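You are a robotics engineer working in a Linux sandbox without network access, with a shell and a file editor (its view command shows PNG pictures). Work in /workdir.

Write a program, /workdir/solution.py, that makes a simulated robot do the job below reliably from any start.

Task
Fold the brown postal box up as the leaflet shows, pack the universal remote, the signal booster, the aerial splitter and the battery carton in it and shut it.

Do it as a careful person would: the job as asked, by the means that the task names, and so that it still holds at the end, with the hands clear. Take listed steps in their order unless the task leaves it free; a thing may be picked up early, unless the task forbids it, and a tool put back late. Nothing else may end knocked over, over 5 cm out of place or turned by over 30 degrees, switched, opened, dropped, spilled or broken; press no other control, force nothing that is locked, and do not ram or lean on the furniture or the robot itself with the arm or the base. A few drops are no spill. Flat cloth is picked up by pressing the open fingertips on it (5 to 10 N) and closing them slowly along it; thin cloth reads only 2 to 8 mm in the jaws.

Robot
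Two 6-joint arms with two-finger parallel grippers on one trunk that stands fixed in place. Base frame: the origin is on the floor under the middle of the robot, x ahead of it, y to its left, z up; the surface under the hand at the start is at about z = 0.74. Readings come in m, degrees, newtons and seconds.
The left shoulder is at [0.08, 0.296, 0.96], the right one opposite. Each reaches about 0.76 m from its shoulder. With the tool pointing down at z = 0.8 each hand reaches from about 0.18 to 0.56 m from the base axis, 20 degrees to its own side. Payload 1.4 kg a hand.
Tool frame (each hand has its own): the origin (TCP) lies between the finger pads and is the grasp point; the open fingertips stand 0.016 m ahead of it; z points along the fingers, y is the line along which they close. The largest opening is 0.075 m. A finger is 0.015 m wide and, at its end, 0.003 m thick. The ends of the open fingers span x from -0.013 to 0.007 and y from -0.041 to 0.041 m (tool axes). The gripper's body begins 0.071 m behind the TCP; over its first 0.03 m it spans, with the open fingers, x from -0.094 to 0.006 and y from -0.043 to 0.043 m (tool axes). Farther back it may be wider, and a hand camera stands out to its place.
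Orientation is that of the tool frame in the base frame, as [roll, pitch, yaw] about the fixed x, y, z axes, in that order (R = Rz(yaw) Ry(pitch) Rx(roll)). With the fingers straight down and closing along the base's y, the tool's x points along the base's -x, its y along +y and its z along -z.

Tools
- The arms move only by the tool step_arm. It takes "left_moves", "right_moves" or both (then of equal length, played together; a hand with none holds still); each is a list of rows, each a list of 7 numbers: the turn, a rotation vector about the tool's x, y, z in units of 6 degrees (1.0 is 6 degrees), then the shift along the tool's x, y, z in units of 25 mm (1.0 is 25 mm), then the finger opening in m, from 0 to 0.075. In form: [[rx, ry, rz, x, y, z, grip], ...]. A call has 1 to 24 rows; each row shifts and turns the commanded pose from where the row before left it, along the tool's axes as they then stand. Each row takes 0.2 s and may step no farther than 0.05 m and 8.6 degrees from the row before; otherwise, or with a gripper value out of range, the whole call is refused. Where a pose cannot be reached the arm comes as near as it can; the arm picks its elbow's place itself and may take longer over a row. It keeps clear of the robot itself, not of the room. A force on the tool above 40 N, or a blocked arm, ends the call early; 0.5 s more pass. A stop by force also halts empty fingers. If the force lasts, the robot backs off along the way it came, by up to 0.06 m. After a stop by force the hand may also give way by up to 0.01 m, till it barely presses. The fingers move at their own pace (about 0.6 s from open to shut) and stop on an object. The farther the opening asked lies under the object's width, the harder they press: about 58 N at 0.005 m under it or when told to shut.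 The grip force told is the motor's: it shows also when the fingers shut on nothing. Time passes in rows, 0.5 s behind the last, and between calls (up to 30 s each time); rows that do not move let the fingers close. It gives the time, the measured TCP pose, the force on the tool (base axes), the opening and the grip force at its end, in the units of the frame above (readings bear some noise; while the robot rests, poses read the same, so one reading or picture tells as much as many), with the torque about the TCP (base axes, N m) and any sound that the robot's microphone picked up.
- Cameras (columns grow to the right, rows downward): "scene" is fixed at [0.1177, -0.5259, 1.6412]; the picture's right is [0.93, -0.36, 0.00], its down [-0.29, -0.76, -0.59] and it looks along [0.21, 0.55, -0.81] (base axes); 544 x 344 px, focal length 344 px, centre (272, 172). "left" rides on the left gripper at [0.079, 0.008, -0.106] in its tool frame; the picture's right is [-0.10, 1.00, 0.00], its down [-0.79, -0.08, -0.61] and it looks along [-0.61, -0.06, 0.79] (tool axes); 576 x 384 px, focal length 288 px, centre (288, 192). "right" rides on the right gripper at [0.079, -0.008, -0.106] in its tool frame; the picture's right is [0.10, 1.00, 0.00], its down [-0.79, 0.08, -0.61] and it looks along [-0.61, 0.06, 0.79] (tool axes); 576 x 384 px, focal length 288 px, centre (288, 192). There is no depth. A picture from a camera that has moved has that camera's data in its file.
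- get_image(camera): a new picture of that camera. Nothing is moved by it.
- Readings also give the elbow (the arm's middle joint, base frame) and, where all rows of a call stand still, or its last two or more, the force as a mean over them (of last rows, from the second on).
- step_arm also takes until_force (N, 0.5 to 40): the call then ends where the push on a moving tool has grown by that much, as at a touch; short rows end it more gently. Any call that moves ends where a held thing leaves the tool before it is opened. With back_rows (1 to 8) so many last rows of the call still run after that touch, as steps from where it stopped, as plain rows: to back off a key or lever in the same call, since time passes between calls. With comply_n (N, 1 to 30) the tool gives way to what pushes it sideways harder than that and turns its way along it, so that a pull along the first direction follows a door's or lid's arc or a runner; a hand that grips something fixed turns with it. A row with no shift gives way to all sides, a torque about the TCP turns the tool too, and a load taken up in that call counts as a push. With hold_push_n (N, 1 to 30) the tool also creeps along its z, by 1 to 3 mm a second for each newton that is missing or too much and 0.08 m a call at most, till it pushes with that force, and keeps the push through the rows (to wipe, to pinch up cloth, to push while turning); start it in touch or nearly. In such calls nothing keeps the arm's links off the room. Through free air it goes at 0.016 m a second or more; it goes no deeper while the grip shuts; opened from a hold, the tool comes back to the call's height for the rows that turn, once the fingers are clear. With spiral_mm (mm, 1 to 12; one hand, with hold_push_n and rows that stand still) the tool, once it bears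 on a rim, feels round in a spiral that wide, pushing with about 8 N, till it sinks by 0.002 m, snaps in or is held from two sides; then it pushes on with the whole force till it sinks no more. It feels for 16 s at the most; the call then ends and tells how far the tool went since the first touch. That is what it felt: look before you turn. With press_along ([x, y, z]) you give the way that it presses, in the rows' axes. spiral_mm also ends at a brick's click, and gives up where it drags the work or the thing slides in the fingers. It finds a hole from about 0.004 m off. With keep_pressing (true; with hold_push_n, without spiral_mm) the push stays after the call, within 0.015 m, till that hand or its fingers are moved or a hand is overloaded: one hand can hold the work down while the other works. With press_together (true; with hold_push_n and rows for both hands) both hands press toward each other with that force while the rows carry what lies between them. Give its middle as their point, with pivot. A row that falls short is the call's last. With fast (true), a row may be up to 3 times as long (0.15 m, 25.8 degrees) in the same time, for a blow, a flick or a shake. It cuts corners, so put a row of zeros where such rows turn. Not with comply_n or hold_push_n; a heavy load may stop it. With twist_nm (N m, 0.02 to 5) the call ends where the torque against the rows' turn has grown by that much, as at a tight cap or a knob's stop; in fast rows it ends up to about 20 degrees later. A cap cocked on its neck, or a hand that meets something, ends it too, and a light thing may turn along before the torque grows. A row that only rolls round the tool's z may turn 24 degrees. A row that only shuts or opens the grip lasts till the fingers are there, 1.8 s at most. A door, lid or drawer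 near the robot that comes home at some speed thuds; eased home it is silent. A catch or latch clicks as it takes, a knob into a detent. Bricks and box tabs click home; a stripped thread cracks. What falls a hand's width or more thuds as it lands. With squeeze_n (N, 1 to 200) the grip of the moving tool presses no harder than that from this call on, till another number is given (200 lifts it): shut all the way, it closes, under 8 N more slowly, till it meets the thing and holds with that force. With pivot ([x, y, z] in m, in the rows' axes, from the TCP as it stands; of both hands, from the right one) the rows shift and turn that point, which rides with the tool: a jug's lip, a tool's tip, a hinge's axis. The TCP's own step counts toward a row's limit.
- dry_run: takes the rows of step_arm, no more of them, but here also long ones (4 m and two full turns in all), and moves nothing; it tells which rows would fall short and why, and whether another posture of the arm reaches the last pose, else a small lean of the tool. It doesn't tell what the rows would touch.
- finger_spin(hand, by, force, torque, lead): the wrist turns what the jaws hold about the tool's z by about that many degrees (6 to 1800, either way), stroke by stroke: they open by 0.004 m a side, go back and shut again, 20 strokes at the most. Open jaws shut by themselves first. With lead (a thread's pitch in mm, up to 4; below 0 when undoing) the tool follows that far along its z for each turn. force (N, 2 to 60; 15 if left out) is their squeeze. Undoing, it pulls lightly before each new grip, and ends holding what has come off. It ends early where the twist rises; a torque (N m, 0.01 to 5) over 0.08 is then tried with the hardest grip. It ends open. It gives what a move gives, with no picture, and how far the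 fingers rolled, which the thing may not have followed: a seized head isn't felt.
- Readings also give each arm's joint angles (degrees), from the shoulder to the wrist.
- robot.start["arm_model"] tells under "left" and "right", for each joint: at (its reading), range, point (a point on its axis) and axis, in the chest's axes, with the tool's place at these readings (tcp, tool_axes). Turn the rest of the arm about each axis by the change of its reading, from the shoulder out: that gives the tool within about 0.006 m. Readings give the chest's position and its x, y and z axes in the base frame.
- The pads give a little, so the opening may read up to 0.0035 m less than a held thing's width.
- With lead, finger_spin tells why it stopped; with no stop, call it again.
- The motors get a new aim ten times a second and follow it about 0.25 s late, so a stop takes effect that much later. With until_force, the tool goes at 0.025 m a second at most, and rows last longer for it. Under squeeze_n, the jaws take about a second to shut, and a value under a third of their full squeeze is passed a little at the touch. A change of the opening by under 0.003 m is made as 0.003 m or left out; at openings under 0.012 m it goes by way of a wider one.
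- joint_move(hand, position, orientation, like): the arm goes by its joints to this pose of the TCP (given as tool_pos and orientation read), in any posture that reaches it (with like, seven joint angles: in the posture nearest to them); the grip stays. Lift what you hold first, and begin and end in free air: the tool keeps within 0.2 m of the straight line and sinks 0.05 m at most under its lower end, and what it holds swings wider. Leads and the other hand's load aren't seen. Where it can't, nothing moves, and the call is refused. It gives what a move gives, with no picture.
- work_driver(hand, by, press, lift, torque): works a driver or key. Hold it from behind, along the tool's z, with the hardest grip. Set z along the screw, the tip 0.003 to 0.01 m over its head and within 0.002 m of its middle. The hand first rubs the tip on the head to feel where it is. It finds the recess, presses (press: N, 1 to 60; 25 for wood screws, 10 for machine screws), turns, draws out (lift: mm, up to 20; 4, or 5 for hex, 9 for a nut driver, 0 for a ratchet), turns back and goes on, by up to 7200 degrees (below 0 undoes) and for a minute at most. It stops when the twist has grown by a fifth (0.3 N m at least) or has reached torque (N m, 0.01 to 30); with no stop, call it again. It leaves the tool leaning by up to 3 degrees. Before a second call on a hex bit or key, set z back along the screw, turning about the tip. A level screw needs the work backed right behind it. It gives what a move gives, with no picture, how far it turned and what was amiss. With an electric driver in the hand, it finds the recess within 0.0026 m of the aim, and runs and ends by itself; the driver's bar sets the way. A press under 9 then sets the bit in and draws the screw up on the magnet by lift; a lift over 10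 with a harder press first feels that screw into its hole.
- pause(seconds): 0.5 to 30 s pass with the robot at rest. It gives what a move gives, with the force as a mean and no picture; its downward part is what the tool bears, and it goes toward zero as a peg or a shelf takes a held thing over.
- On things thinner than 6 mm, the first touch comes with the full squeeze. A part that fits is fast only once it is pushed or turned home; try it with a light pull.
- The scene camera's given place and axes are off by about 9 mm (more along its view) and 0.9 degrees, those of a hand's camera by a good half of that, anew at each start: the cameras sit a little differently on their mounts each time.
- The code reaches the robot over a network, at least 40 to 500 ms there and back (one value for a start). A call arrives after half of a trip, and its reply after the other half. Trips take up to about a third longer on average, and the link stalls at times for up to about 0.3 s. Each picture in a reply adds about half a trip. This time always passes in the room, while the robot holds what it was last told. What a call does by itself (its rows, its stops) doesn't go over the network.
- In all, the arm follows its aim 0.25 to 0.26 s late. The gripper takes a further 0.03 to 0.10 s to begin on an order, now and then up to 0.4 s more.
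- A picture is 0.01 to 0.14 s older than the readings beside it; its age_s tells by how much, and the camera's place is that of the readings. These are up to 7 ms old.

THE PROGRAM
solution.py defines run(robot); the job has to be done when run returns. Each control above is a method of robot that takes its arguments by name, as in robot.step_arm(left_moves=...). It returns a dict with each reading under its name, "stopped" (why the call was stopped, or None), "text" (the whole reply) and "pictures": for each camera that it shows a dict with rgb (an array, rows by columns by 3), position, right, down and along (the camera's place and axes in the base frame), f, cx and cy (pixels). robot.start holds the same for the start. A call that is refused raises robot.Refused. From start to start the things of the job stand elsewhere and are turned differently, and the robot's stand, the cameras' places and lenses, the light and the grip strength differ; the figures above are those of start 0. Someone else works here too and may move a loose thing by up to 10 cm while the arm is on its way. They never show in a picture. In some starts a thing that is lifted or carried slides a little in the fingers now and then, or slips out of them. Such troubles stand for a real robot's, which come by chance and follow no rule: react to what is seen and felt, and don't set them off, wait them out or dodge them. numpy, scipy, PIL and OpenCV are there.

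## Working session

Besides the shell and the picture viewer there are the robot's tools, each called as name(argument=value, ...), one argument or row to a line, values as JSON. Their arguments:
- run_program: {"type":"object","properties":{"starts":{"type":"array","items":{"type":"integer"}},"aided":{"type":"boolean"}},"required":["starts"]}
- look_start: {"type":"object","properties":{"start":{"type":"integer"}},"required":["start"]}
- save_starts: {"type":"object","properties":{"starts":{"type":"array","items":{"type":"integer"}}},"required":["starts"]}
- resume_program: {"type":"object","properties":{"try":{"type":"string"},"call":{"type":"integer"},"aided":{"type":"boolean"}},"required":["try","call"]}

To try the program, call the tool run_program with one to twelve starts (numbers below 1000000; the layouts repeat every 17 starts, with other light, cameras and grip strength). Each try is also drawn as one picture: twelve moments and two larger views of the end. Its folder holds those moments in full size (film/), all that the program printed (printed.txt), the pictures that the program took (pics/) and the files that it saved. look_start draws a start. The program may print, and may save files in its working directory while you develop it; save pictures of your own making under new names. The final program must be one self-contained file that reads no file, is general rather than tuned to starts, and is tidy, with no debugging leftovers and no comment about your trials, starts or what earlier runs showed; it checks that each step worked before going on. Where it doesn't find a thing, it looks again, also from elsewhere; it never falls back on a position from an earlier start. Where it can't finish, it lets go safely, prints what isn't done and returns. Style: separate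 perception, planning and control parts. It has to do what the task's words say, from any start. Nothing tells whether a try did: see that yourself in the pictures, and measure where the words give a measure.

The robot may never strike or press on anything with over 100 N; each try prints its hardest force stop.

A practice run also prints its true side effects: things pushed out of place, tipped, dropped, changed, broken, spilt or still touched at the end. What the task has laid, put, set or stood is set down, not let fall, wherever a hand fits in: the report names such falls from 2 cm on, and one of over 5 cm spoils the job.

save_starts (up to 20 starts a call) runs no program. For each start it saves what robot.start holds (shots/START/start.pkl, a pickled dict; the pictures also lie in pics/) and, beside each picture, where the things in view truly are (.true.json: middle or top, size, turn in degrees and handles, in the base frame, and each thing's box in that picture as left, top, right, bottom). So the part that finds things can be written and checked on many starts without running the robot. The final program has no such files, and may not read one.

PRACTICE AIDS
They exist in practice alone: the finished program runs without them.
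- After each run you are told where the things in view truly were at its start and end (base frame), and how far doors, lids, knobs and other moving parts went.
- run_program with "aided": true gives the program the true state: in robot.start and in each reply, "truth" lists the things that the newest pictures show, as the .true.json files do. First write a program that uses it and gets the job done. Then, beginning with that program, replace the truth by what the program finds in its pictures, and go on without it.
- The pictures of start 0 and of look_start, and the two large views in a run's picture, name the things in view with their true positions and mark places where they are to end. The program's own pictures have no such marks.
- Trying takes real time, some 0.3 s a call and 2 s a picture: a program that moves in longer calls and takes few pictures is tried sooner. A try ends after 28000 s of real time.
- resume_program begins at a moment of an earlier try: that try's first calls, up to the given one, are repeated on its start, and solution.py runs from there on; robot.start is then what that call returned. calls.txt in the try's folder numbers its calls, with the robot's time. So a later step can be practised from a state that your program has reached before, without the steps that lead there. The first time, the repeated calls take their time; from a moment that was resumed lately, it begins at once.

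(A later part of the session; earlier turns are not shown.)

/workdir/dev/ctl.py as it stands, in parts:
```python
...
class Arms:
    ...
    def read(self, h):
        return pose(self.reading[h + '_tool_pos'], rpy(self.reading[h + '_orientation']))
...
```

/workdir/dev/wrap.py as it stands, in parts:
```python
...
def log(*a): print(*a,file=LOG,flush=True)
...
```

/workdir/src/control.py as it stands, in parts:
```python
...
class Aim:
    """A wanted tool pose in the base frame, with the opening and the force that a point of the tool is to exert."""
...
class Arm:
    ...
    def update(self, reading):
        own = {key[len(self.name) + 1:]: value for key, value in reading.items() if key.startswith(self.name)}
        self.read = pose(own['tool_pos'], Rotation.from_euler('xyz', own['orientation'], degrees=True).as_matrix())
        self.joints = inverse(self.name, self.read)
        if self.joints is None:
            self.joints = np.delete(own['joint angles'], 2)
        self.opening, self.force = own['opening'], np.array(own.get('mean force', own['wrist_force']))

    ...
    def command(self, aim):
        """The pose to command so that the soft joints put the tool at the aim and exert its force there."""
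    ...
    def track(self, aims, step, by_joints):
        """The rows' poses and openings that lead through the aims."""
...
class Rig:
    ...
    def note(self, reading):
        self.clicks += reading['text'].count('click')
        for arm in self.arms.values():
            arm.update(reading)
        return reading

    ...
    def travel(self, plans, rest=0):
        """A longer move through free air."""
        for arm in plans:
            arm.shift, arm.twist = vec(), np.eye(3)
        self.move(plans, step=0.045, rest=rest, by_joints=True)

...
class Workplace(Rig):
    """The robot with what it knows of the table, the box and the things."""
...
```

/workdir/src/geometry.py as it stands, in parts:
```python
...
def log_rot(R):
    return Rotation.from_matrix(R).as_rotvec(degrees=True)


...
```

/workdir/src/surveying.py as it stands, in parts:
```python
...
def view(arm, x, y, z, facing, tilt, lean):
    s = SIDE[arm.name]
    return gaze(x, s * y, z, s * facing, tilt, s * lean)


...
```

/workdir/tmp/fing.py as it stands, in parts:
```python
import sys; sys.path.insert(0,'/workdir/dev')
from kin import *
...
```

```bash
cd /workdir; cat src/handling.py src/job.py dev/wrap.py
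```

```text
from surveying import *

# ======================================================================================================================
# Steps: moving and packing the things
# ======================================================================================================================

CARRY = 0.068


def nearest_arm(w, place):
    return w.arms['left' if place[1, 3] > 0 else 'right']


def sight(w, arm, name, level=TABLE):
    """A sighting of a thing from where the hand is, turned the way round in which it was last known, or None."""
    seen = find_thing(w.shoot(arm), name, arm.hidden, level)
    if seen is None or seen.quality < 1.5:
        return None
    if seen.place[:, 0] @ w.places[name][:, 0] < 0:
        seen.place = seen.place @ pose(vec(), rot(EZ, 180))
    return seen


def locate(w, name):
    """Looks at a thing from close by, searching for it if it is not where it was."""
    for _ in range(2):
        if name not in w.places:
            search(w, [name])
        arm = nearest_arm(w, w.places[name])
        stand_by(w, w.other(arm))
        w.rise(arm)
        reach(w, arm, Aim(viewpoint(arm, w.places[name]), OPEN), rest=3)
        seen = sight(w, arm, name)
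        if seen:
            w.places[name] = seen.place
            return
        del w.places[name]
    raise Trouble(f'cannot see the {name} from close by')


def let_go(w, arm, opening):
    """Opens the jaws under the gentle squeeze, and only then lifts that limit."""
    w.carrying = None
    w.play({arm: [(arm.commanded, opening)] * 4})
    w.play({arm: [(arm.commanded, opening)]}, squeeze_n=200)


def pick_up(w, name, grasp):
    """Returns whether the thing was where it had been seen and is now held."""
    arm, thing, place = grasp.arm, THINGS[name], w.places[name]
    stand_by(w, w.other(arm))
    reach(w, arm, Aim(grasp.at(place, 0.09), OPEN))
    w.move({arm: Aim(grasp.at(place, 0.045))}, rest=3)
    seen = sight(w, arm, name)
    if seen is None or gap(seen.place, place)[0] > 0.015 or gap(seen.place, place)[1] > 12:
        return False
    if seen.share > 0.7 and seen.overlap > 0.85:
        place = seen.place
    w.move({arm: [Aim(grasp.at(place, 0.03), grasp.opening), Aim(grasp.at(place))]}, step=0.01, rest=2)
    w.move({arm: Aim(grasp.at(place), 0)}, rest=3, squeeze_n=thing.squeeze)
    if not -0.006 < arm.opening - thing.size[1] < 0.004:
        let_go(w, arm, grasp.opening)
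        return False
    w.carrying, w.grasp, w.places[name] = name, grasp, place
    w.move({arm: Aim(grasp.at(place, 0.015))}, step=0.01)
    grasp.askew = 0
    return True


def holds(w):
    return w.grasp.arm.opening > THINGS[w.carrying].size[1] - 0.007


def carry(w, arm, goal, height):
    """Carries the held thing at a height to above a tool pose, straight in and out where that is far off."""
    start = arm.pose()
    way = [start, drawn_in(arm, start), drawn_in(arm, goal), goal] if gap(start, goal)[0] > 0.15 else [start, goal]
    w.move({arm: [Aim(shifted(T, vec(z=goal[2, 3] + height - T[2, 3]))) for T in way]}, step=0.035, rest=2)
    if not holds(w):
        raise Trouble(f'the {w.carrying} slipped out of the fingers')


def set_down(w, goal):
    """Carries the held thing to a place on the table and leaves it there."""
    name, grasp, arm = w.carrying, w.grasp, w.grasp.arm
    carry(w, arm, grasp.at(goal), 0.035 if w.folds == FLAT else CARRY)
    w.move({arm: Aim(grasp.at(goal, -0.001))}, step=0.01, rest=2)
    let_go(w, arm, THINGS[name].size[1] + 0.016)
    w.places[name] = goal
    w.move({arm: Aim(grasp.at(goal, CARRY))})


def fetch(w, name):
    """Draws a thing that is beyond any grasp nearer with a shut finger."""
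    arm = nearest_arm(w, w.places[name])
    plan = plan_fetch(w, arm, name)
    if plan is None:
        raise Trouble(f'the {name} is out of reach')
    T, out, push = plan
    reach(w, arm, Aim(shifted(T, vec(z=0.045)), 0))
    w.move({arm: [Aim(T), Aim(T, force=-push * EZ)]}, step=0.008, rest=2)
    w.move({arm: [Aim(shifted(T, -d * out), force=-push * (EZ + 0.4 * out)) for d in np.arange(0.01, 0.145, 0.01)]}, rest=1)
    w.move({arm: [Aim(shifted(T, vec(z=z) - d * out)) for d, z in ((0.14, 0), (0.135, 0.02), (0.135, 0.1))]})
    w.places[name] = shifted(w.places[name], -0.11 * out)


def set_aside(w, name, zone):
    """Moves a thing to a free place outside the zone, from which it can be packed."""
    for _ in range(5):
        locate(w, name)
        grasp = plan_grasp(w, name)
        if grasp is None:
            fetch(w, name)
            continue
        goal = parking_place(w, name, grasp, zone)
        if goal is None:
            raise Trouble(f'there is no room to put the {name} aside')
        if pick_up(w, name, grasp):
            set_down(w, goal)
            return
    raise Trouble(f'cannot take hold of the {name}')


def put_in_box(w, name, grasp):
    arm, thing = grasp.arm, THINGS[name]

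    def at(aside, height):
        return grasp.at(slot(w, name, grasp.turn, aside), height)

    carry(w, arm, at(thing.nudge, 0), CARRY)
    w.look(arm)
    w.move({arm: [Aim(at(thing.nudge, height)) for height in (CARRY, 0.004)] + [Aim(at(0, 0.002)), Aim(at(0, -0.001))]},
           step=0.01, rest=2)
    let_go(w, arm, thing.size[1] + 0.005)
    w.places[name] = slot(w, name, grasp.turn)
    w.move({arm: [Aim(at(0, 0.03)), Aim(at(0, 0.06))]}, step=0.012)
    w.move({arm: Aim(at(0, 0.1), OPEN)}, rest=2)
    seen = sight(w, arm, name, TABLE + CARD * MM)
    if seen is None or not in_box(w, name, seen.place):
        raise Trouble(f'the {name} is not seen to lie in the box')
    w.places[name] = seen.place
    w.packed.append(name)


def pack(w, name):
    for _ in range(5):
        locate(w, name)
        if in_box(w, name, w.places[name]):
            w.packed.append(name)
            return
        grasp = plan_grasp(w, name, packing_tilts(w, name))
        if grasp is None and plan_grasp(w, name) is None:
            fetch(w, name)
        elif grasp is None:
            set_aside(w, name, work_zone(w.box))
        elif pick_up(w, name, grasp):
            put_in_box(w, name, grasp)
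            return
    raise Trouble(f'cannot take hold of the {name}')
from folding import *

# ======================================================================================================================
# The job
# ======================================================================================================================

ATTEMPTS = 4


def settle(w, *places):
    """Clears the way through these places and slides the box to the first of them."""
    zone = swept_zone([w.box, *places])
    for name in in_the_way(w, zone):
        set_aside(w, name, zone)
        stand_by(w, *w.arms.values())
    bring_box(w, places[0])


def far_side(w):
    settle(w, w.far_place, w.near_place)
    raise_side(w, -1)


def at_near_place(step, *arguments):
    def run_there(w):
        settle(w, w.near_place)
        step(w, *arguments)
    return run_there


def side_states(s):
    return [{named('side', s): side, named('front ear', s): ear, named('back ear', s): ear}
            for side, ear in ((0, 0), (12, 0), (30, 0), (55, 0), (84, -33))]


def panel_states(name):
    return [{name: angle} for angle in (0, 12, 35, 62, 92)]


# What is done, how, and the states in which a mishap may leave the folds.
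STEPS = [('looking the table over', survey, None),
         ('raising the far side', far_side, side_states(-1)),
         ('raising the near side', at_near_place(raise_side, 1), side_states(1)),
         ('folding the ears in', at_near_place(fold_ears), [{'side+': 82, 'side-': 82}]),
         ('squaring the sides', at_near_place(square_sides), [{'side+': 82, 'side-': 82}]),
         ('folding and locking the front wall', at_near_place(fold_front), FRONT_STATES),
         ("folding the lid's near wing", at_near_place(fold_wing, 1), panel_states('wing+')),
         ("folding the lid's far wing", at_near_place(fold_wing, -1), panel_states('wing-')),
         ("folding the lid's flap", at_near_place(fold_flap), panel_states('flap')),
         *((f'packing the {name}', partial(pack, name=name), [{}]) for name in THINGS),
         ('shutting the lid', at_near_place(shut_lid), LID_STATES)]


def free_hands(w):
    """Puts back what a hand still holds and takes both hands clear of the work."""
    if w.carrying and holds(w):
        set_down(w, w.places[w.carrying])
    w.carrying = None
    w.withdraw()
    w.rise(*w.arms.values(), height=0.16)
    stand_by(w, *w.arms.values())


def carry_out(w, text, step, states):
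    """Does a step, after a mishap once more from a fresh look. Returns whether it is done."""
    for attempt in range(ATTEMPTS):
        try:
            if attempt and states:
                find_box_again(w, states)
            step(w)
            return True
        except (Trouble, w.robot.Refused) as trouble:
            print(f'{text}: {trouble}')
        for _ in range(3):
            try:
                free_hands(w)
                break
            except (Trouble, w.robot.Refused) as trouble:
                print(f'freeing the hands: {trouble}')
    return False


def run(robot):
    w = Workplace(robot)
    for k, step in enumerate(STEPS):
        if not carry_out(w, *step):
            print('Not done:', '; '.join(text for text, _, _ in STEPS[k:]))
            return
    print('The box is folded, packed and shut.')
"""Development wrapper: logs truth against what the program measures, saves states for resuming."""
import sys; sys.path.insert(0,'/workdir/src')
import pickle, traceback, time
from job import *
import control, job
np.set_printoptions(precision=1,suppress=True,linewidth=200)
NAMES={'inner wall':'inner','wall top':'rim','lid flap':'flap','front wall':'front','lid':'lid','back wall':'back'}
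LOG=open('log.txt','w'); SHOTS=[]; STATES={}; TRACE={}; TRACE_KEYS=[]
def log(*a): print(*a,file=LOG,flush=True)
class Spy:
    def __init__(s,robot,base): s.r=robot; s.base=base; s.start=robot.start; s.Refused=robot.Refused; s.truth={}; s.w=None; s.t=0; s.fresh={}; s.fmax=0
    @property
    def n(s): return s.r._n-1+s.base
    def __getattr__(s,k):
        f=getattr(s.r,k)
        def call(**kw):
            w=s.w
            if w is not None and s.t:
                pass
            r=f(**kw); s.t=r.get('time',s.t)
            if r.get('truth'): s.fresh={t['name']:t for t in r['truth']}; s.truth.update(s.fresh)
            if k=='step_arm':
                who=[x.name for x in traceback.extract_stack()[:-1] if 'src/' in x.filename and x.name not in('play','move','travel','<lambda>','run_there')][-2:]
                txt=''
                for h in SIDE:
                    if h+'_moves' in kw: txt+=' %s p%s F%s o%.1f'%(h[0],(np.array(r[h+'_tool_pos'])-[0,0,.74])*1000,np.array(r[h+'_wrist_force']).round(),r[h+'_opening']*1000)
                if 'click' in r['text']: txt+=' CLICK*%d'%r['text'].count('click')
                if TRACE and any(k_ in '/'.join(who) for k_ in TRACE):
                    cam=TRACE[[k_ for k_ in TRACE if k_ in '/'.join(who)][0]]
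                    q=s.r.get_image(camera=cam); s.fresh={t['name']:t for t in q['truth']}; s.truth.update(s.fresh)
                    txt+=' >> '+fs(true_folds(w),TRACE_KEYS or None)
                    sh=Shot(cam,q['pictures'][cam]); sh.n=s.n; SHOTS.append(sh)
                log(f'  [{s.n}] t{s.t:.0f}','/'.join(who),len(kw.get('left_moves') or kw['right_moves']),txt,r['stopped'] or '',r.get('sound') or '', re.search(r'.*out of reach.*',r['text']).group(0)[:300] if 'out of reach' in r['text'] else '')
            return r
        return call
def true_folds(w,fresh=True):
    T=w.robot.fresh if fresh else w.robot.truth; out={}; far='left' if np.linalg.det(w.box)>0 else 'right'
    for k,t in T.items():
        if 'now' not in t: continue
        k=k.replace('brown postal box ',''); a,_,b=k.partition(' ')
        out[(b.replace('lid ','')+('-' if a==far else '+')) if a in('left','right') else NAMES.get(k,k)]=t['now']
    return out
def true_box(w):
    t=w.robot.truth.get('brown postal box')
    return t and box_frame(*t['centre'][:2],t['yaw']+90)
def fs(d,keys=None): return ' '.join('%s=%.0f'%(k.replace('front ','f').replace('back ','b'),v) for k,v in d.items() if abs(v)>1 and (keys is None or k in keys))
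_look=Workplace.look
def look(w,arm,*a,**k):
    before=(w.box,dict(w.folds),dict(w.doubts))
    try: return _look(w,arm,*a,**k)
    finally:
        f=w.fit; tb=true_box(w); txt=''
        if tb is not None and hasattr(w,'gauge'):
            e=inv(w.gauge@tb)@w.box; txt='boxerr %s %.1f'%(e[:2,3]/MM,heading(e[:,0]))
        tf=true_folds(w); bad={k:w.folds[k] for k in tf if abs(tf[k]-w.folds[k])>5}
        log(f'  [{w.robot.n}] LOOK {arm.name[0]} sup {f.support} ag {f.against} shift',arm.shift/MM,'dbox',(inv(before[0])@w.box)[:2,3]/MM,txt,'| true',fs(tf),'| off',{k:round(v) for k,v in bad.items()})
        SHOTS[-1].ctx=before; SHOTS[-1].args=(a,k); SHOTS[-1].tf=tf
Workplace.look=look
_shoot=Rig.shoot
def shoot(w,arm):
    s=_shoot(w,arm); s.cam0=s.camera; s.n=w.robot.n; s.truth=w.robot.fresh; SHOTS.append(s); return s
Rig.shoot=shoot
import handling
_sight=handling.sight
def sight(w,arm,name,*a):
    s=_sight(w,arm,name,*a); t=w.robot.truth.get(name)
    txt='none' if s is None else 'q%.1f ov%.2f sh%.2f moved %s'%(s.quality,s.overlap,s.share,(s.place[:2,3]-w.places[name][:2,3])/MM)
    if s is not None and t: txt+=' err %s'%((s.place[:3,3]-apply(w.gauge,t['centre']))[:2]/MM)
    log(f'  [{w.robot.n}] SIGHT {arm.name[0]} {name}',txt); return s
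handling.sight=sight
def save(w,key):
    r=w.robot; w.robot=None; f=getattr(w,'fit',None); w.fit=None
    STATES[key]=(r.n,pickle.dumps(w)); w.robot=r; w.fit=f
    pickle.dump(STATES,open('states.pkl','wb'))
def restore(robot,folder,key):
    n,blob=pickle.load(open(f'/workdir/runs/{folder}/states.pkl','rb'))[key]
    w=pickle.loads(blob); w.robot=Spy(robot,0); w.robot.base=n-w.robot.n; w.robot.w=w
    return w
def fresh(robot):
    w=Workplace(Spy(robot,0)); w.robot.w=w; return w
def report(w,tag):
    tb=true_box(w); txt=''
    if tb is not None and w.box is not None:
        if not hasattr(w,'gauge'): w.gauge=w.box@inv(tb)
        txt='box(%.0f,%.0f,%.0f) '%(*w.box[:2,3]/MM,heading(w.box[:,1]))+fs(true_folds(w,False))
        for n in w.packed:
            t=w.robot.truth[n]; txt+=' %s%s/%.0f'%(n[-4:],apply(inv(tb),t['centre'])/MM,wrap(t['yaw']-heading(tb[:,0]),90))
    log(f'== [{w.robot.n}] t{w.robot.t:.0f} {tag}:',txt)
    return txt
def dump():
    for s in SHOTS:
        s.__dict__.pop('card_and_background',None)
        if s.rgb.ndim==3: s.rgb=cv2.imencode('.jpg',s.rgb[...,::-1],[cv2.IMWRITE_JPEG_QUALITY,97,cv2.IMWRITE_JPEG_SAMPLING_FACTOR,cv2.IMWRITE_JPEG_SAMPLING_FACTOR_444])[1].ravel()
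    pickle.dump(SHOTS,open('shots.pkl','wb'))
def _print(*a):
    e=sys.exc_info()[1]
    where=[(x.name,x.lineno) for x in traceback.extract_tb(e.__traceback__)[2:-1]] if e else ''
    log('TROUBLE',*a,where); NOTES.append('[%d] %s'%(W[0].robot.n,str(a[0])[:110]))
job.print=_print; NOTES=[]; W=[None]
def steps(w,first=0,last=99):
    k=first; W[0]=w; txt=''
    try:
        for k,step in list(enumerate(STEPS))[first:last+1]:
            save(w,k); ok=carry_out(w,*step); txt=report(w,f'{k} {step[0]}')
            if not ok: print('FAILED',k,NOTES); return
        save(w,k+1); print('OK',k,NOTES,fs(true_folds(w,False)))
    except Exception as e:
        print('CRASH',k,repr(e),NOTES,[(x.name,x.lineno) for x in traceback.extract_tb(e.__traceback__)[1:]]); traceback.print_exc(file=LOG)
    finally: dump()
```

```bash
cd /workdir; cat src/folding.py
```

```text
from handling import *

# ======================================================================================================================
# Steps: folding the box
# ======================================================================================================================


class Hold:
    """A shut hand that presses the box down at a spot while the other one works."""

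    def __init__(self, w, arm, spot, tilt=32, push=20):
        self.w, self.arm, self.spot, self.push = w, arm, spot, push
        self.R = tool(EX, EY if arm is w.front_hand else -EY, tilt)

    def at(self, height, push=0.0):
        return self.w.aim(self.spot + vec(z=height), self.R, grip=0, force=vec(z=-push))

    def __enter__(self):
        self.w.travel({self.arm: self.at(75)})
        self.w.move({self.arm: self.at(12)})
        self.w.move({self.arm: [self.at(3), self.at(3, self.push)]}, step=0.006)
        return self

    def __exit__(self, trouble, *_):
        if trouble is None:
            self.w.move({self.arm: [self.at(3), self.at(12)]}, step=0.01)
            self.w.move({self.arm: self.at(90)})


def slide_box(w, goal, push=10):
    """Slides the box over the table under one fingertip of each hand."""
    spots = {w.front_hand: (vec(22, -32, 3), tool(EX, EY, 25)), w.lid_hand: (vec(20, 190, 3), tool(EX, -EY, 20))}

    def aims(frame, height=0, force=0.0, ahead=None):
        result = {}
        for arm, (spot, R) in spots.items():
            place = apply(frame, (spot + vec(z=height)) * MM)
            drag = 0 if ahead is None else 0.6 * unit(apply(ahead, spot * MM) - place + 1e-9)
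            result[arm] = w.aim(apply(inv(w.box), place) / MM, w.box[:3, :3].T @ goal[:3, :3] @ R, grip=0)
            result[arm].force = force * (drag - EZ)
        return result

    def through(*stages):
        return {arm: [stage[arm] for stage in stages] for arm in spots}

    w.rise(*spots)
    w.travel(aims(w.box, 75), rest=2)
    w.look(w.lid_hand)
    start, (distance, angle) = w.box, gap(w.box, goal)
    shares = np.linspace(0, 1, int(max(distance / 0.012, angle / 3)) + 2)[1:]
    w.move(aims(start, 9))
    w.move(through(aims(start), aims(start, force=push)), step=0.006)
    w.move(through(*[aims(blend(start, goal, t), 0, push, blend(start, goal, t + 0.01)) for t in shares]), step=0.015, rest=2)
    w.move(through(aims(goal, force=push), aims(goal), aims(goal, 9)), step=0.01)
    w.move(aims(goal, 140), rest=2)
    w.box = goal
    w.look(w.lid_hand, slide=(0.01, 2.5))


def bring_box(w, goal):
    """Slides the box to a place. The fingertips slip on it, so they are led a little beyond."""
    middle, lost = vec(20, 80) * MM, vec()
    for slid in range(6):
        distance, angle = gap(w.box, goal)
        if distance < (0.011 if slid else 0.016) and angle < (4 if slid else 5):
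            return
        centre, way = apply(goal, middle), unit(apply(goal, middle) - apply(w.box, middle) + 1e-9)
        turn = rot(EZ, np.clip(0.45 * wrap(heading(goal[:, 1]) - heading(w.box[:, 1])), -10, 10))
        target = pose(centre - turn @ centre + way * np.clip(0.55 * lost @ way, 0, 0.012), turn) @ goal
        slide_box(w, target)
        lost = apply(target, middle) - apply(w.box, middle)
    if gap(w.box, goal)[0] > 0.02 or gap(w.box, goal)[1] > 7:
        raise Trouble('the box does not slide to its place')


def lift_edge(w, arm, name, edge, inward, along, top=24):
    """Gives a flat panel a first bend: one finger pins the card down while the other pinches its edge and rolls it up."""
    def at(roll, opening, grip, force, z=3, inset=72):
        R = tool(along, -inward, roll)
        return w.aim(edge + inward * inset + vec(z=z), R, pad(R, -inward, (opening + 3) * MM), grip * MM, vec(z=-force))

    rows = [(-3.4, 73, 72), (-2.8, 71, 69), (-2.2, 70, 66), (-1.6, 70, 63), (-1, 70, 60), (0, 70, 57), (2, 70, 0), (5, 69, 0)]
    rows += [(roll, 69 - roll ** 2 / 150, 0) for roll in np.linspace(5, top, int(top / 4.5))[1:]]
    for push in (29, 30, 31, 32):
        w.travel({arm: at(-3, 75, 75, 0, 75, 74)})
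        for z in (16, 10):
            w.move({arm: at(-3, 75, 75, 0, z, 74)}, rest=2)
            w.look(arm)
        w.move({arm: [at(-3, 75, 75, 0, inset=74), at(-4, 75, 75, push, inset=74)]}, step=0.004)
        w.move({arm: [at(*row, push) for row in rows]}, squeeze_n=15)
        w.move({arm: [at(top, 70, 75, push / 2, 3, 70), at(top, 75, 75, 0, 3, 70), at(top - 5, 75, 75, 0, 12, 68),
                      at(20, 75, 75, 0, 22, 70), at(28, 75, 75, 0, 20, 100)]}, rest=2, squeeze_n=200)
        w.expect({name: 0}, 5)
        w.look(arm, [{name: angle} for angle in (0, 12, 26)], slide=(0.002, 0.7))
        if w.folds[name] > 6:
            return
    raise Trouble(f'the edge of the {name} does not come up')


class Panel:
    """A side, a wing or the flap: a panel that is raised by a finger's pad and bent well past its angle."""

    def __init__(self, w, name, arm, hinge, inward, depth, along):
        self.w, self.name, self.arm, self.hinge, self.inward, self.depth, self.along = w, name, arm, hinge, inward, depth, along
        self.R = tool(along, inward, 8) if name == 'flap' else tool(along, 8 * inward - 15 * along, 17)
        self.point = pad(self.R, inward)

    def start(self):
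        """The first bend, unless the panel has it already."""
        edge = self.hinge - self.inward * self.depth - self.along * (0 if self.name == 'flap' else 7)
        if self.w.folds[self.name] <= 6:
            lift_edge(self.w, self.arm, self.name, edge, self.inward, self.along)
        else:
            self.w.travel({self.arm: self.beside(self.w.folds[self.name], -60, 9)})

    def beside(self, angle, overlap, back=0.0, push=0.0):
        """The pad on the panel's edge, its end reaching `overlap` below it."""
        c, s = cos_sin(angle)
        place = self.hinge - self.inward * (self.depth * c + 1.5 * s + back) + vec(z=1.5 + max(self.depth * s - overlap, 0.5))
        return self.w.aim(place, self.R, self.point, OPEN, self.inward * push)

    def on(self, angle, push=0.0, back=0.0):
        """The finger on the panel's outer face."""
        spot = (self.hinge - self.inward * (self.depth - 11))[:2]
        place, normal = against(self.name, {**self.w.folds, self.name: angle}, spot, self.R, self.point)
        return self.w.aim(place - back * normal, self.R, self.point, OPEN, normal * push)

    def ready(self):
        if self.w.folds[self.name] < 45:
            self.w.move({self.arm: self.beside(self.w.folds[self.name], -15, 9)})

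    def bend(self, angle, push, rest):
        """Raises the panel, bends it to that angle for `rest` rows and lets it spring back."""
        w, arm, start = self.w, self.arm, self.w.folds[self.name]
        if start < 70:
            w.move({arm: [self.beside(start, -15, 9), self.beside(start, 0, 9)]}, rest=2)
            w.look(arm)
            start = w.folds[self.name]
            overlap = min(14, self.depth * cos_sin(start)[1] - 1)
            way = [self.beside(start, overlap, 6), self.beside(start, overlap, 0, 4)]
            way += [self.beside(a, np.interp(a, [start, start + 40], [overlap, 14]), 0, 4) for a in np.arange(start + 7, 80, 9)]
        else:
            w.move({arm: self.beside(start - 10, -20, 10)})
            way = [self.beside(start - 10, 14, 10)]
        way += [self.on(a, np.interp(a, [90, 135, max(angle, 136)], [4, 6, push])) for a in np.linspace(90, angle, 8)]
        w.move({arm: way}, step=0.012, rest=rest)
        w.move({arm: [self.on(a, 0, 3) for a in np.arange(angle - 10, 85, -15)] + [self.on(78, 0, 8)]}, step=0.015)

    def measure(self, expected):
        """The panel's angle, from where its top edge stands out against the table."""
        w = self.w
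        w.move({self.arm: [self.beside(78, -45, 8),
                           w.aim(self.hinge + self.inward * 45 + self.along * 10 + vec(z=100), tool(self.along))]}, rest=2)
        w.expect({self.name: expected}, 8)
        w.look(self.arm, [{self.name: angle} for angle in (expected, 60, 30, 8)], slide=(0.002, 0.7))
        return w.folds[self.name]


def raise_side(w, s):
    side = Panel(w, named('side', s), w.front_hand, vec(s * 101.5, -25), vec(-s), 49.3, -EY)
    w.travel({w.lid_hand: w.aim(vec(20, 150, 110), tool(EX, -EY, 32), grip=0)})
    side.start()
    side.ready()
    with Hold(w, w.lid_hand, vec(10, 55)):
        for angle, push, rest in ((156, 20, 14), (160, 25, 20), (163, 28, 24)):
            side.bend(angle, push, rest)
            w.expect({named('front ear', s): -33, named('back ear', s): -33}, 8)
            if side.measure(87) > 82:
                return
    raise Trouble(f'the {side.name} does not stay up')


def fold_ear(w, arm, s, end, top=160):
    """Sweeps an ear round into the box with the outer finger's pad."""
    name, side = named('front ear' if end < 0 else 'back ear', s), named('side', s)

    def at(angle, up=0.0, push=0.0, opening=None):
        lean = np.interp(angle, [50, 150], [5, -14]) + np.interp(angle, [30, 70, 110, 150], [0, 1, 1, 0]) * (90 - w.folds[side])
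        R = rot(EY, s * lean) @ tool(end * EY, -end * EY, 38)
        opening = opening or np.interp(angle, [-30, 10, 70, 110], [0.065, 0.04, 0.03, 0.014])
        point = pad(R, vec(-s), opening)
        spot = (s * 116, end * np.interp(angle, [10, 60, 110, 150], [122, 117, 117, 121]))
        place, normal = against(name, {**w.folds, name: angle}, spot, R, point)
        return w.aim(place + vec(z=up), R, point, opening, normal * push)

    angles = np.r_[np.arange(-40, 100, 14), np.linspace(100, top, 6)]
    for _ in range(3):
        w.travel({arm: at(-55, 60)}, rest=2)
        w.look(arm)
        w.move({arm: [at(-55)] + [at(a, push=np.interp(a, [-40, 0, 160], [0, 1.5, 3])) for a in angles]}, step=0.015, rest=3)
        w.move({arm: [at(top - back, up, 0, 0.014) for back, up in ((15, 5), (35, 12), (55, 25), (65, 70))]}, step=0.02, rest=2)
        w.expect({side: w.folds[side] - 4, name: 10}, 5)
        shot = w.look(arm, [{name: angle} for angle in (88, 10, -33)])
        w.folds[name] = find_fold(shot, inv(w.box) @ shot.camera, w.folds, name, np.arange(-44, 125, 3))
        if w.folds[name] > 72:
            return
    raise Trouble(f'the {name} does not stay in')


def square_side(w, arm, s):
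    """Nudges a side, which the ears have drawn outward, upright again."""
    R = tool(EY, -EY, 30)

    def at(x, z, push=0.0):
        return w.aim(vec(s * x, 25, z), R, pad(R, vec(-s), 0.04), 0.04, vec(-s * push))

    w.move({arm: [at(122, 85), at(122, 33)]})
    w.move({arm: [at(108, 33), at(101, 33, 3)]}, step=0.008, rest=3)
    w.move({arm: [at(118, 33), at(118, 85)]})
    w.expect({named('side', s): 88}, 4)


def fold_ears(w):
    for end, worker, holder, spot in ((-1, w.front_hand, w.lid_hand, vec(20, 60)), (1, w.lid_hand, w.front_hand, vec(22, -32))):
        todo = [s for s in (-1, 1) if w.folds[named('front ear' if end < 0 else 'back ear', s)] <= 72]
        if todo:
            w.travel({worker: w.aim(vec(0, end * 170, 120), tool(end * EY, -end * EY, 20))})
            with Hold(w, holder, spot):
                for s in todo:
                    fold_ear(w, worker, s, end)
                w.rise(worker)


def square_sides(w):
    arm = w.lid_hand
    view = w.aim(vec(0, 90, 170), tool(EY), grip=OPEN)
    w.travel({arm: view})
    with Hold(w, w.front_hand, vec(22, -30)):
        todo = (1, -1)
        for _ in range(3):
            for s in todo:
                square_side(w, arm, s)
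            w.travel({arm: view}, rest=2)
            w.look(arm)
            todo = [s for s in (1, -1) if w.folds[named('side', s)] < 84]
            if not todo:
                return
    raise Trouble('the sides lean outward')


FRONT_STATES = [dict(front=front, rim=rim, inner=inner) for front, rim, inner in (
    (0, 0, 0), (0, 5, 9), (25, 8, 12), (45, 15, 20), (50, 40, 15), (52, 51, 64), (70, 60, 80), (89, 82, 97))]


def at_front(w, y, z, tilt, opening, force=(0, 0, 0), grip=None):
    """The front hand with the end of its inner finger at y, z."""
    R = tool(EX, EY, tilt)
    return w.aim(vec(12, y, z), R, pad(R, -EY, opening * MM), opening * MM if grip is None else grip, force)


def roll_front(w, arm):
    """Scoops the front wall up and rolls its upper part over the ears."""
    def rising(angle, back=0.0, up=0.0, push=0.0):
        T = panel_poses({**w.folds, 'front': angle})['inner']
        _, y, z = apply(T, vec(0, -162, -6) * MM) / MM
        return at_front(w, y - back, max(z, 2) + up, np.interp(angle, [30, 90], [35, 22]), 0, T[:3, 2] * push)

    def rolling(angle, opening):
        (c, s), off = cos_sin(angle), np.interp(angle, [0, 90], [5, 1.5])
        return at_front(w, -79 + 32 * s - off * c, 53 + 32 * c + off * s, 24, opening,
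                        vec(0, c, -s) * np.interp(angle, [0, 40], [3, 5]))

    start, bent = max(w.folds['front'] - 10, 0), w.folds['rim'] + w.folds['inner']
    w.move({arm: [rising(start, 42, 50), rising(start, 38, 6)]}, rest=2)
    w.look(arm)
    w.move({arm: [rising(start, 33), rising(start, 13)] + [rising(a, push=2.5) for a in np.linspace(start + 10, 88, 9)]},
           step=0.015, rest=1)
    rows = ((15, 0), (30, 20), (45, 35), (60, 45), (75, 50), (85, 52))
    w.move({arm: [rolling(angle, opening) for angle, opening in rows if angle > bent - 5]}, step=0.01, rest=1)


def right_front(w, arm):
    """Pushes a front wall that is rolled over, but has sprung outward, upright between the open fingers."""
    def at(angle, up=0.0, push=0.0):
        (c, s), (across, rise) = cos_sin(angle), 75 * np.array(cos_sin(36))
        return at_front(w, -81.7 - 34 * c - 3 * s + across, 34 * s + rise + up, 36, 75, vec(y=push))

    start = max(w.folds['front'] - 22, 15)
    w.move({arm: [at(start, 50), at(start)]}, rest=2)
    w.move({arm: [at(a, 0, 4) for a in np.linspace(start + 15, 90, 6)] + [at_front(w, -46, 66, 32, 47, (0, 2, -2))]}, step=0.01, rest=1)


def lock_front(w, arm):
    """Folds the inner wall down, clamps the double wall and presses its tabs into their slots."""
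    def at(*row, **more):
        return at_front(w, *row, **more)

    def on_top(y, z, push=0.0):
        return w.aim(vec(12, y, z), tool(unit(EX + EY)), grip=0, force=vec(z=-push))

    w.move({arm: [at(-46, 50, 22, 44, (0, 0, -5)), at(-46, 40, 16, 40, (0, 0, -5))]}, step=0.004, rest=1)
    if arm.force[2] > 18:
        raise Trouble('the inner wall does not fold down')
    w.move({arm: [at(-46, 25, 8, 38, (0, 0, -4)), at(-47, 10, 0, 36, (0, 0, -2))]}, step=0.005, rest=2)
    w.move({arm: [at(-55, 10, 0, 28), at(-61, 10, 0, 22)]}, step=0.003, rest=2)
    w.move({arm: at(-73.4, 11, 0, 9.8, grip=0)}, step=0.003, rest=5)
    for z, squeeze in ((10, 20), (8, 12), (6, 7)):
        w.move({arm: at(-73.4, z, 0, 9.8, grip=0)}, step=0.002, rest=6, squeeze_n=squeeze)
    wall = apply(inv(w.box), apply(arm.pose(), TIP))[1] / MM
    w.move({arm: [at(wall + 5, 11, 0, 9.8), at(wall + 11, 12, 0, 22), at(wall + 11, 64, 0, 22)]}, rest=1, squeeze_n=200)
    for y in (wall + 4, wall + 7, wall + 1):
        w.move({arm: on_top(y, 64)})
        w.move({arm: [on_top(y, 54), on_top(y, 52, 12), on_top(y, 52, 27)]}, step=0.004, rest=3)
        w.move({arm: [on_top(y, 54), on_top(y, 66)]})
        if w.clicks >= 2:
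            break
    w.move({arm: on_top(y, 100)})


def fold_front(w):
    arm = w.front_hand
    w.travel({w.lid_hand: w.aim(vec(20, 150, 110), tool(EX, -EY, 32), grip=0)})
    if w.folds['front'] + w.folds['rim'] + w.folds['inner'] <= 6:
        lift_edge(w, arm, 'inner', vec(18, -185.3), EY, EX, top=33)
    w.travel({arm: at_front(w, -190, 45 + 90 * cos_sin(w.folds['front'])[1], 30, 0)})
    with Hold(w, w.lid_hand, vec(20, 15)):
        (roll_front if w.folds['rim'] + w.folds['inner'] < 80 else right_front)(w, arm)
        lock_front(w, arm)
    if w.clicks < 2:
        raise Trouble('the tabs of the front wall have not clicked')
    w.expect(dict.fromkeys(('front', 'rim', 'inner', 'side+', 'side-', 'front ear+', 'front ear-'), 89), 2)


def fold_lid_panel(w, panel, attempts, expected, least):
    w.travel({w.front_hand: w.aim(vec(15, 60, 130), tool(EX, EY, 32), grip=0)})
    panel.start()
    panel.ready()
    with Hold(w, w.front_hand, vec(15, 150)):
        for attempt in attempts:
            panel.bend(*attempt)
            if panel.measure(expected) > least:
                return
    raise Trouble(f'the {panel.name} does not stay up')


def fold_wing(w, s):
    wing = Panel(w, named('wing', s), w.lid_hand, vec(s * 96.8, 238), vec(-s), 41.6, EY)
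    fold_lid_panel(w, wing, ((165, 11, 10), (168, 14, 18), (172, 18, 24)), 95, 91)


def fold_flap(w):
    """The flap is left short of square: it then presses on the front wall from inside and keeps the lid shut."""
    flap = Panel(w, 'flap', w.lid_hand, vec(15, 283.5), -EY, 41.5, EX)
    fold_lid_panel(w, flap, ((128, 6, 6), (134, 6, 8), (142, 7, 10)), 68, 60)


# ======================================================================================================================
# Steps: shutting the lid
# ======================================================================================================================

LID_STATES = [dict(back=back, lid=lid, flap=flap) for back, lid, flap in (
    (88, 92, 88), (86, 84, 80), (80, 65, 68), (65, 50, 68), (50, 40, 68), (32, 18, 66), (13, 7, 66), (0, 0, 66))]


def swing_lid(w, arm):
    """Swings the lid up by a wing and back, which leaves it far enough off the table for a finger to get under it."""
    def at(angle, grip, up=0):
        back = np.interp(angle, [0, 20, 50, 90], [0, 13, 32, 54])
        wing = panel_poses({**w.folds, 'back': back, 'lid': angle - back})['wing+']
        return w.aim(apply(wing, vec(116, 228, 1.5) * MM) / MM + vec(z=up), tool(EY, -EY, 34 - angle), grip=grip)

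    w.travel({arm: at(0, 0.04, 50)}, rest=2)
    w.look(arm)
    w.move({arm: [at(0, 0.04), at(0, 0)]}, rest=4)
    w.move({arm: [at(a, 0) for a in np.linspace(6, 52, 8)]}, step=0.025, rest=3)
    w.move({arm: [at(a, 0) for a in np.linspace(52, 20, 5)] + [at(20, 0.04)]}, step=0.025, rest=3)
    w.move({arm: at(20, 0.04, 60)}, rest=1)
    w.expect({'back': 13, 'lid': 7}, 4)
    w.expect({'wing+': w.folds['wing+'] - 3}, 4)


def sweep_lid(w, arm):
    """Gets under the lid and sweeps it over: the back wall comes upright and the lid hangs over the box."""
    R = tool(EX, -EY, 45)

    def under(back, lid, spot):
        place, normal = against('lid', {**w.folds, 'back': back, 'lid': lid}, (0, spot), R, TIP)
        return w.aim(place, R, grip=0, force=normal)

    rows = [(13, 7, 262), (22, 13, 262), (32, 18, 262), (43, 24, 260), (56, 28, 255), (68, 28, 235), (78, 30, 215),
            (85, 37, 212), (88, 47, 212), (88, 58, 212)]
    way = [under(*row) for row in rows if row[0] + row[1] > min(w.folds['back'] + w.folds['lid'] - 35, 90)]
    w.travel({arm: w.aim(vec(0, 305, 110), R, grip=0)})
    if len(way) == len(rows):
        way = [w.aim(vec(0, 300, 8), R), w.aim(vec(0, 275, 6), R)] + way
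    w.move({arm: way}, step=0.025, rest=1)
    w.expect({'back': 89}, 2)
    w.expect({'lid': 55}, 5)


def astride(w, lid, flap, lever=28, push=(0, 0), up=0.0):
    """One finger's end on the lid and the other's on the flap, for these fold angles."""
    poses = panel_poses({**w.folds, 'back': 88.5, 'lid': lid, 'flap': flap})
    upper, lower = (apply(poses[name], vec(0, y) * MM) / MM + vec(z=up) for name, y in (('lid', 263.5), ('flap', 283.5 + lever)))
    span = upper - lower
    return w.aim(upper - span / 2, tool(EX, EY, heading(span[1:])), grip=np.linalg.norm(span) * MM, force=(0, push[0], -push[1]))


def shut_lid(w):
    front, back = w.front_hand, w.lid_hand
    stand_by(w, back)
    rim = Hold(w, front, vec(0, -79.5, 49), tilt=42, push=14)
    w.travel({front: rim.at(50)}, rest=2)
    w.look(front)
    rim.__enter__()
    if w.folds['back'] + w.folds['lid'] < 16:
        swing_lid(w, back)
    sweep_lid(w, back)

    upright = tool(EX, EY, 25)
    w.move({front: [rim.at(3), w.aim(rim.spot + vec(0, -15, 12), rim.R), w.aim(vec(0, -125, 100), upright),
                    w.aim(vec(0, -110, 165), upright, grip=0.05)]}, step=0.025, rest=2)
    w.look(front)
    w.move({front: [astride(w, 55, 60, 38, up=25)] + [astride(w, lid, 60, 33, (0, 1)) for lid in (56, 61, 66)]}, step=0.01, rest=2)
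    w.expect({'lid': 66}, 4)

    def behind(y, z, push=0.0):
        return w.aim(vec(0, y, z), tool(EX, -EY, 22), force=vec(z=-push))

    w.move({back: [Aim(shifted(back.pose(), w.box[:3, :3] @ vec(0, 0.08, 0.02))), behind(135, 70), behind(116, 22)]}, rest=2)
    w.look(back)
    w.move({back: [behind(95, 7), behind(80, 5), behind(80, 0), behind(80, 0, 20)]}, step=0.008, rest=1)

    w.move({front: [astride(w, 66, flap, 28, (push, 1)) for flap, push in ((68, 0), (78, 1), (88, 2.5), (98, 4), (108, 5), (120, 6))]},
           step=0.006, rest=3)
    w.move({front: [astride(w, *row) for row in ((70, 120, 28, (6, 1.5)), (74, 118, 27, (6, 1.5)), (78, 116, 25, (6, 2)),
                                                 (80.5, 112, 21, (6, 3)), (83, 106, 16, (6, 4)))]}, step=0.008, rest=2)
    w.move({front: [astride(w, *row) for row in ((83.5, 75, 18, (2, 4)), (84, 45, 26, (0, 4)), (85, 20, 36, (0, 4)))]},
           step=0.008, rest=2)
    w.move({front: [astride(w, lid, 20, 38, (0, 4)) for lid in (88, 92)]}, step=0.006, rest=4)
    w.move({front: [astride(w, 92, 20, 38, up=up) for up in (5, 30, 90)]}, step=0.015)
    w.move({back: [behind(80, 0), behind(100, 12), behind(150, 110)]}, step=0.02)
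    check_lid(w)


def check_lid(w):
    stand_by(w, *w.arms.values())
    w.expect(LID_STATES[0], 6)
    look_over(w, w.lid_hand, 40, LID_STATES)
    if w.folds['back'] < 80 or w.folds['back'] + w.folds['lid'] < 175:
        raise Trouble('the lid does not stay shut')
```

```bash
cd /workdir; cat tmp/lg; ls runs | tail -12; W=330 tmp/lg 048_start7 94 125
```

```text
#!/bin/bash
# lg run from to [pattern]
awk -v a=$2 -v b=$3 '{if(match($0,/\[[0-9]+\]/)){n=substr($0,RSTART+1,RLENGTH-2)+0}; if(n>=a&&n<=b)print}' /workdir/runs/$1/log.txt | grep -E "${4:-.}" | sed -E 's/\. / /g; s/\.\]/]/g; s/ +/ /g; s/\[ /[/g; s/ \]/]/g; s/boxerr/be/; s/back ear/bear/g; s/front ear/fear/g' | cut -c1-${W:-150}
045_start4
045_start5
046_start1
047_start1
048_start1
048_start10
048_start2
048_start3
048_start4
048_start5
048_start7
048_start9
 [94] t150 raise_side/bend 13 l p[360.7 84.7 34.1] F[7 0 13] o75.0 
 [95] t153 raise_side/bend 9 l p[421.5 78.4 58.1] F[1 -0 1] o74.6 
 [96] t155 raise_side/measure 7 l p[388.5 83.4 112.5] F[1 -1 -1] o74.6 
 [97] LOOK l sup 74 ag 3 shift [-0.5 0.7 -0.1] dbox [-0.1 -0.2] be [1.9 2.6] 0.3 | true side-=89 fear-=-38 bear-=-38 | off {'bear-': -16}
 [98] t157 raise_side/__exit__ 5 r p[323.5 -9.5 23.5] F[1 1 -2] o0.0 
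 [99] t158 raise_side/__exit__ 3 r p[325.4 -7.4 103.5] F[-0 -1 -1] o0.0 
== [99] t158 1 raising the far side: box(335,50,-90) side-=89 fear-=-38 bear-=-38
 [100] t159 slide_box/rise 1 l p[388.7 83.4 112.7] F[1 -2 -1] o74.6 r p[324.1 -6.9 109] F[0 0 -3] o0.0 left hand out of reach, approached as far as the arm can: row 1 (row 1: the arm would meet the other arm; short by 0.004 m and 1.0 degrees)
TROUBLE raising the near side: a pose is out of reach [('settle', 16), ('bring_box', 70), ('slide_box', 46), ('rise', 134), ('move', 124)]
 [101] t160 free_hands/withdraw 3 l p[388.7 83.4 112.8] F[1 -0 -0] o74.6 r p[324.3 -6.9 109.5] F[3 0 -2] o0.0 
 [102] t162 free_hands/withdraw 5 l p[392.6 80.7 160.4] F[0 0 -1] o74.6 r p[327.7 -33.8 149.7] F[1 0 -2] o0.0 
 [103] t163 free_hands/rise 1 l p[392.8 81 160.8] F[2 -2 -0] o74.6 r p[330.4 -34 159.6] F[1 1 -1] o0.0 
 [104] t163 stand_by/rise 1 l p[393.2 81.3 161.1] F[2 -2 -0] o74.6 
 [105] t166 stand_by/reach 12 l p[287.5 352.3 201.8] F[2 0 0] o74.6 
 [106] t167 stand_by/rise 1 r p[332.5 -33.8 161.8] F[-3 -1 -2] o0.0 
 [107] t169 stand_by/reach 8 r p[298 -346.5 200.1] F[2 -0 -1] o0.0 
 [108] t171 find_box_again/look_around 7 l p[267.6 360.6 260.1] F[-2 -1 -2] o74.6 r p[272.1 -362.3 261.8] F[-2 1 -2] o74.6 
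 [111] t175 find_box_again/look_around 14 l p[274.9 268 260.6] F[4 -1 1] o74.6 r p[278.7 -268.3 262.7] F[1 -1 0] o74.6 
 [114] t178 find_box_again/look_over 9 r p[280.9 -49.5 222.8] F[-3 -3 -1] o74.6 
 [115] LOOK r sup 192 ag 15 shift [0.2 -1 -1.4] dbox [-0.5 -1.8] be [-0.5 0.6] 0.2 | true bear-=-38 side-=89 | off {'bear-': -16}
 [116] t180 stand_by/rise 1 r p[283.1 -47.7 224.3] F[-3 -3 -2] o74.6 
 [117] t182 stand_by/reach 8 r p[287.7 -349.2 202.6] F[3 -0 1] o74.6 
 [118] t184 find_box_again/look_over 9 l p[277.2 75.6 223.6] F[-3 3 -1] o74.6 
 [119] LOOK l sup 185 ag 3 shift [-0 0.5 0.6] dbox [-1.2 0.3] be [-1.7 0.9] 0.5 | true side-=89 fear-=-38 | off {}
 [120] t186 stand_by/rise 1 l p[276.8 77.2 223.8] F[3 -3 1] o74.6 
 [121] t188 stand_by/reach 7 l p[285.5 346.3 202.3] F[4 -1 1] o74.6 
 [122] t189 slide_box/rise 1 l p[284.2 346.9 202.6] F[4 1 1] o74.6 r p[288.9 -349.8 202.3] F[-1 -0 -0] o74.6 
 [123] t191 bring_box/slide_box 9 l p[319.1 94.7 95.3] F[-1 0 1] o0.0 r p[320.1 -143.4 89.3] F[-3 -0 0] o0.0 
 [124] LOOK r sup 154 ag 3 shift [0 -0.4 0] dbox [-0.2 -0.7] be [-1.9 0.2] 0.3 | true side-=89 | off {}
 [125] t193 bring_box/slide_box 3 l p[312.7 95.3 28.6] F[0 1 2] o0.0 r p[315.9 -145.3 27.5] F[-0 0 2] o0.0 
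```

```bash
cd /workdir; ls runs/048_start7; sed -n 95,110p runs/048_start7/calls.txt | cut -c1-400; grep -n "TROUBLE\|^==" runs/048_start7/log.txt | cut -c1-260
```

```text
calls.txt
film
film.png
log.txt
pics
printed.txt
shots.pkl
solution.py
states.pkl
95 152.8 s step_arm
96 154.8 s step_arm
97 154.9 s get_image
98 157.0 s step_arm
99 158.2 s step_arm
100 159.0 s step_arm
101 160.2 s step_arm
102 161.8 s step_arm
103 162.7 s step_arm
104 163.4 s step_arm
105 166.4 s step_arm
106 167.2 s step_arm
107 169.4 s step_arm
108 171.4 s step_arm
109 171.5 s get_image
110 171.6 s get_image
24:== [42] t56 0 looking the table over: box(468,-47,-89) 
82:== [99] t158 1 raising the far side: box(335,50,-90) side-=89 fear-=-38 bear-=-38
84:TROUBLE raising the near side: a pose is out of reach [('settle', 16), ('bring_box', 70), ('slide_box', 46), ('rise', 134), ('move', 124)]
134:== [153] t240 2 raising the near side: box(391,5,-89) bear+=-31 fear+=-31 side+=87 side-=89 fear-=-38 bear-=-38
173:== [191] t310 3 folding the ears in: box(394,7,-89) bear+=86 fear+=86 side+=75 side-=81 fear-=91 bear-=91
188:== [205] t332 4 squaring the sides: box(395,5,-89) bear+=86 fear+=86 side+=88 side-=90 fear-=91 bear-=91
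228:TROUBLE folding and locking the front wall: the tabs of the front wall have not clicked []
256:TROUBLE folding and locking the front wall: the inner wall does not fold down [('fold_front', 318)]
301:TROUBLE folding and locking the front wall: the tabs of the front wall have not clicked []
348:TROUBLE folding and locking the front wall: the tabs of the front wall have not clicked []
356:== [380] t622 5 folding and locking the front wall: box(399,-3,-89) bear+=86 fear+=86 inner=69 side+=88 rim=31 front=44 side-=90 fear-=91 bear-=90
```

```bash
cd /workdir; for r in 7 10 4 9; do echo start $r; W=140 tmp/lg 048_start$r 0 999 "stand_by/reach|out of reach" | awk '{print $1,$5,$6,$7,$8,$13,$14,$15,$16}' | head -22 | paste - - ; done
```

```text
start 7
[12] l p[287.8 351.2 205]    	[14] r p[287.7 -352.5 204.5]    
[26] l p[293.7 350.9 201.3]    	[42] r p[295.6 -351.3 202.6]    
[58] l p[297.8 348.8 198.9]    	[100] l p[388.7 83.4 112.7] r p[324.1 -6.9 109]
TROUBLE side: a pose is 16), ('bring_box', 70), ('slide_box',	[105] l p[287.5 352.3 201.8]    
[107] r p[298 -346.5 200.1]    	[117] r p[287.7 -349.2 202.6]    
[121] l p[285.5 346.3 202.3]    	[249] l p[291.8 348.3 200.7]    
[251] r p[291.9 -342.5 202]    	[261] r p[283.6 -347 204.2]    
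[265] l p[286.3 348.2 199.9]    	[280] l p[292.2 342.6 199.8]    
[282] r p[294.6 -343.1 202.1]    	[292] r p[288.6 -349.3 204.1]    
[296] l p[285.9 346.8 199.2]    	[328] l p[288.6 345.3 202.1]    
[330] r p[293.4 -343.9 202.1]    	[340] r p[286.1 -343.4 203.4]    
start 10
[12] l p[291 351.8 204.6]    	[14] r p[289 -352.1 205.4]    
[30] l p[295.8 351.6 201.5]    	[42] r p[294 -350.4 201.9]    
[58] l p[322.2 346.1 196.6]    	[74] r p[297.7 -360.8 200.3]    
[90] r p[303.6 -362 198.3]    	[105] l p[317.2 341.4 200.3]    
[107] r p[295.1 -353.5 199.7]    	[117] l p[312.3 345.3 200.5]    
[121] r p[288.5 -357.7 199.5]    	[154] l p[342.8 -11.6 107.6] r p[404.3 -95.3 112.8]
TROUBLE side: a pose is 16), ('bring_box', 70), ('slide_box',	[159] l p[313.3 345.2 202.5]    
[161] r p[290.9 -358.9 200.6]    	[171] l p[310.3 348.2 203.9]    
[175] r p[290.3 -358 201.1]    	[333] l p[314.1 350 204.1]    
[335] r p[296.4 -356.4 198]    	[345] l p[309.5 347.7 204.9]    
[349] r p[289.8 -358.8 201.1]    	[383] l p[313.2 349 204.4]    
start 4
[12] l p[289 352.2 204.9]    	[14] r p[290.7 -351.8 204.2]    
[30] l p[288.3 350.3 204.6]    	[46] r p[289.6 -351.9 204.3]    
[51] l p[295.9 352.6 199.8]    	[62] r p[305.9 -350.7 198.6]    
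[79] l p[296.5 350.7 200.5]    	[90] r p[305.7 -350 198.3]    
[113] l p[293.5 351.8 199.4]    	[123] r p[298.7 -348.7 199.7]    
[127] l p[287 350.9 199.7]    	[144] l p[290 355.4 198.6]    
[155] r p[306.4 -351.2 197.8]    	[183] l p[299.2 349.4 197.2]    
[215] l p[293.1 357.9 201.8]    	[217] r p[304.1 -344 196.8]    
[227] r p[297.5 -351.3 198.7]    	[231] l p[287.9 351.5 203.1]    
[306] l p[289.4 352.9 201.8]    	[308] r p[304.8 -344.9 199]    
[309] l p[276.9 365.2 259.2] r p[283 -364 256.8]	TROUBLE side: a pose is 41), ('travel', 130), ('move',
start 9
[12] l p[288.6 352.6 205]    	[14] r p[290.3 -351.4 203.9]    
[30] l p[287.5 350.9 203.8]    	[46] r p[291.1 -350 205.2]    
[214] l p[276.7 345.5 198.1]    	[216] r p[287.8 -345.4 206.1]    
[217] l p[260.2 355.8 257.5] r p[264 -361.2 260.7]	TROUBLE the front wall: a reach [('look_around', 41), ('travel',
[221] l p[267.8 339.6 203]    	[223] r p[275.1 -343.7 204.1]    
[224] l p[256.7 352.8 255.7] r p[261.9 -357.8 259.2]	TROUBLE the front wall: a reach [('look_around', 41), ('travel',
[228] l p[272.3 338.3 203.4]    	[230] r p[275.2 -344.2 204.4]    
[231] l p[260.9 351.6 256] r p[263.5 -358.6 259.4]	TROUBLE the front wall: a reach [('look_around', 41), ('travel',
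[235] l p[270.3 339.6 204.2]    	[237] r p[274.8 -342.3 203.3]    
```

```bash
cd /workdir; cat > solution.py <<'EOF'
import sys; sys.path.insert(0,'/workdir/dev')
from wrap import *
def run(robot):
    w=Workplace(robot); L,R=w.arms['left'],w.arms['right']
    def probe(tag):
        for row in ((0.36,0.30,0.90,0,10,0),(0.29,0.35,0.94,0,0,0)):
            w.travel({a:Aim(view(a,*row)) for a in (L,R)},rest=4)
        out={a.name:a.read for a in (L,R)}
        if tag=='base': base.update(out)
        log(tag,*[(n,(out[n][:3,3]-base[n][:3,3])/MM,log_rot(out[n][:3,:3]@base[n][:3,:3].T)) for n in out])
    base={}
    probe('base'); probe('again')
    def raw(plans):
        tr={a:a.track(x,0.03,False) for a,x in plans.items()}
        n=max(map(len,tr.values())); tr={a:t+t[-1:]*(n-len(t)) for a,t in tr.items()}
        r=w.note(robot.step_arm(**{a.name+'_moves':[a.row(*x) for x in t] for a,t in tr.items()}))
        log(n,'rows',r['stopped'],r['text'][:400].replace('\n',' | '))
        for a in (L,R): log(a.name,'cmd-read',(a.commanded[:3,3]-a.read[:3,3])/MM,log_rot(a.commanded[:3,:3]@a.read[:3,:3].T))
        return tr
    def jm(a):
        T=a.command(Aim(view(a,0.33,0.33,0.92,0,0,0)))
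        r=w.note(robot.joint_move(hand=a.name,position=T[:3,3].tolist(),orientation=Rotation.from_matrix(T[:3,:3]).as_euler('xyz',degrees=True).tolist()))
        log('jm',r['text'][:200].replace('\n',' | '),(T[:3,3]-a.read[:3,3])/MM); a.commanded=T
    # joint limit shortfall of left, right moves a little
    raw({L:Aim(view(L,0.24,0.36,1.03,30,-16,0)),R:Aim(view(R,0.33,0.33,0.92,0,0,0))})
    L.commanded=L.read
    probe('left=read, right=told')
    jm(L); probe('after jm left')
    jm(R); probe('after jm right')
    # arms meet
    w.travel({R:Aim(view(R,0.33,0.0,0.9,0,0,0))},rest=3)
    raw({L:Aim(view(L,0.33,0.06,0.9,0,0,0))})
    L.commanded=L.read
    w.travel({L:Aim(view(L,0.33,0.3,0.9,0,0,0))})
    probe('meet: left=read, right=told')
    jm(L); jm(R); probe('after jm both')
    print(open('log.txt').read())
EOF
```

```text
(no output)
```

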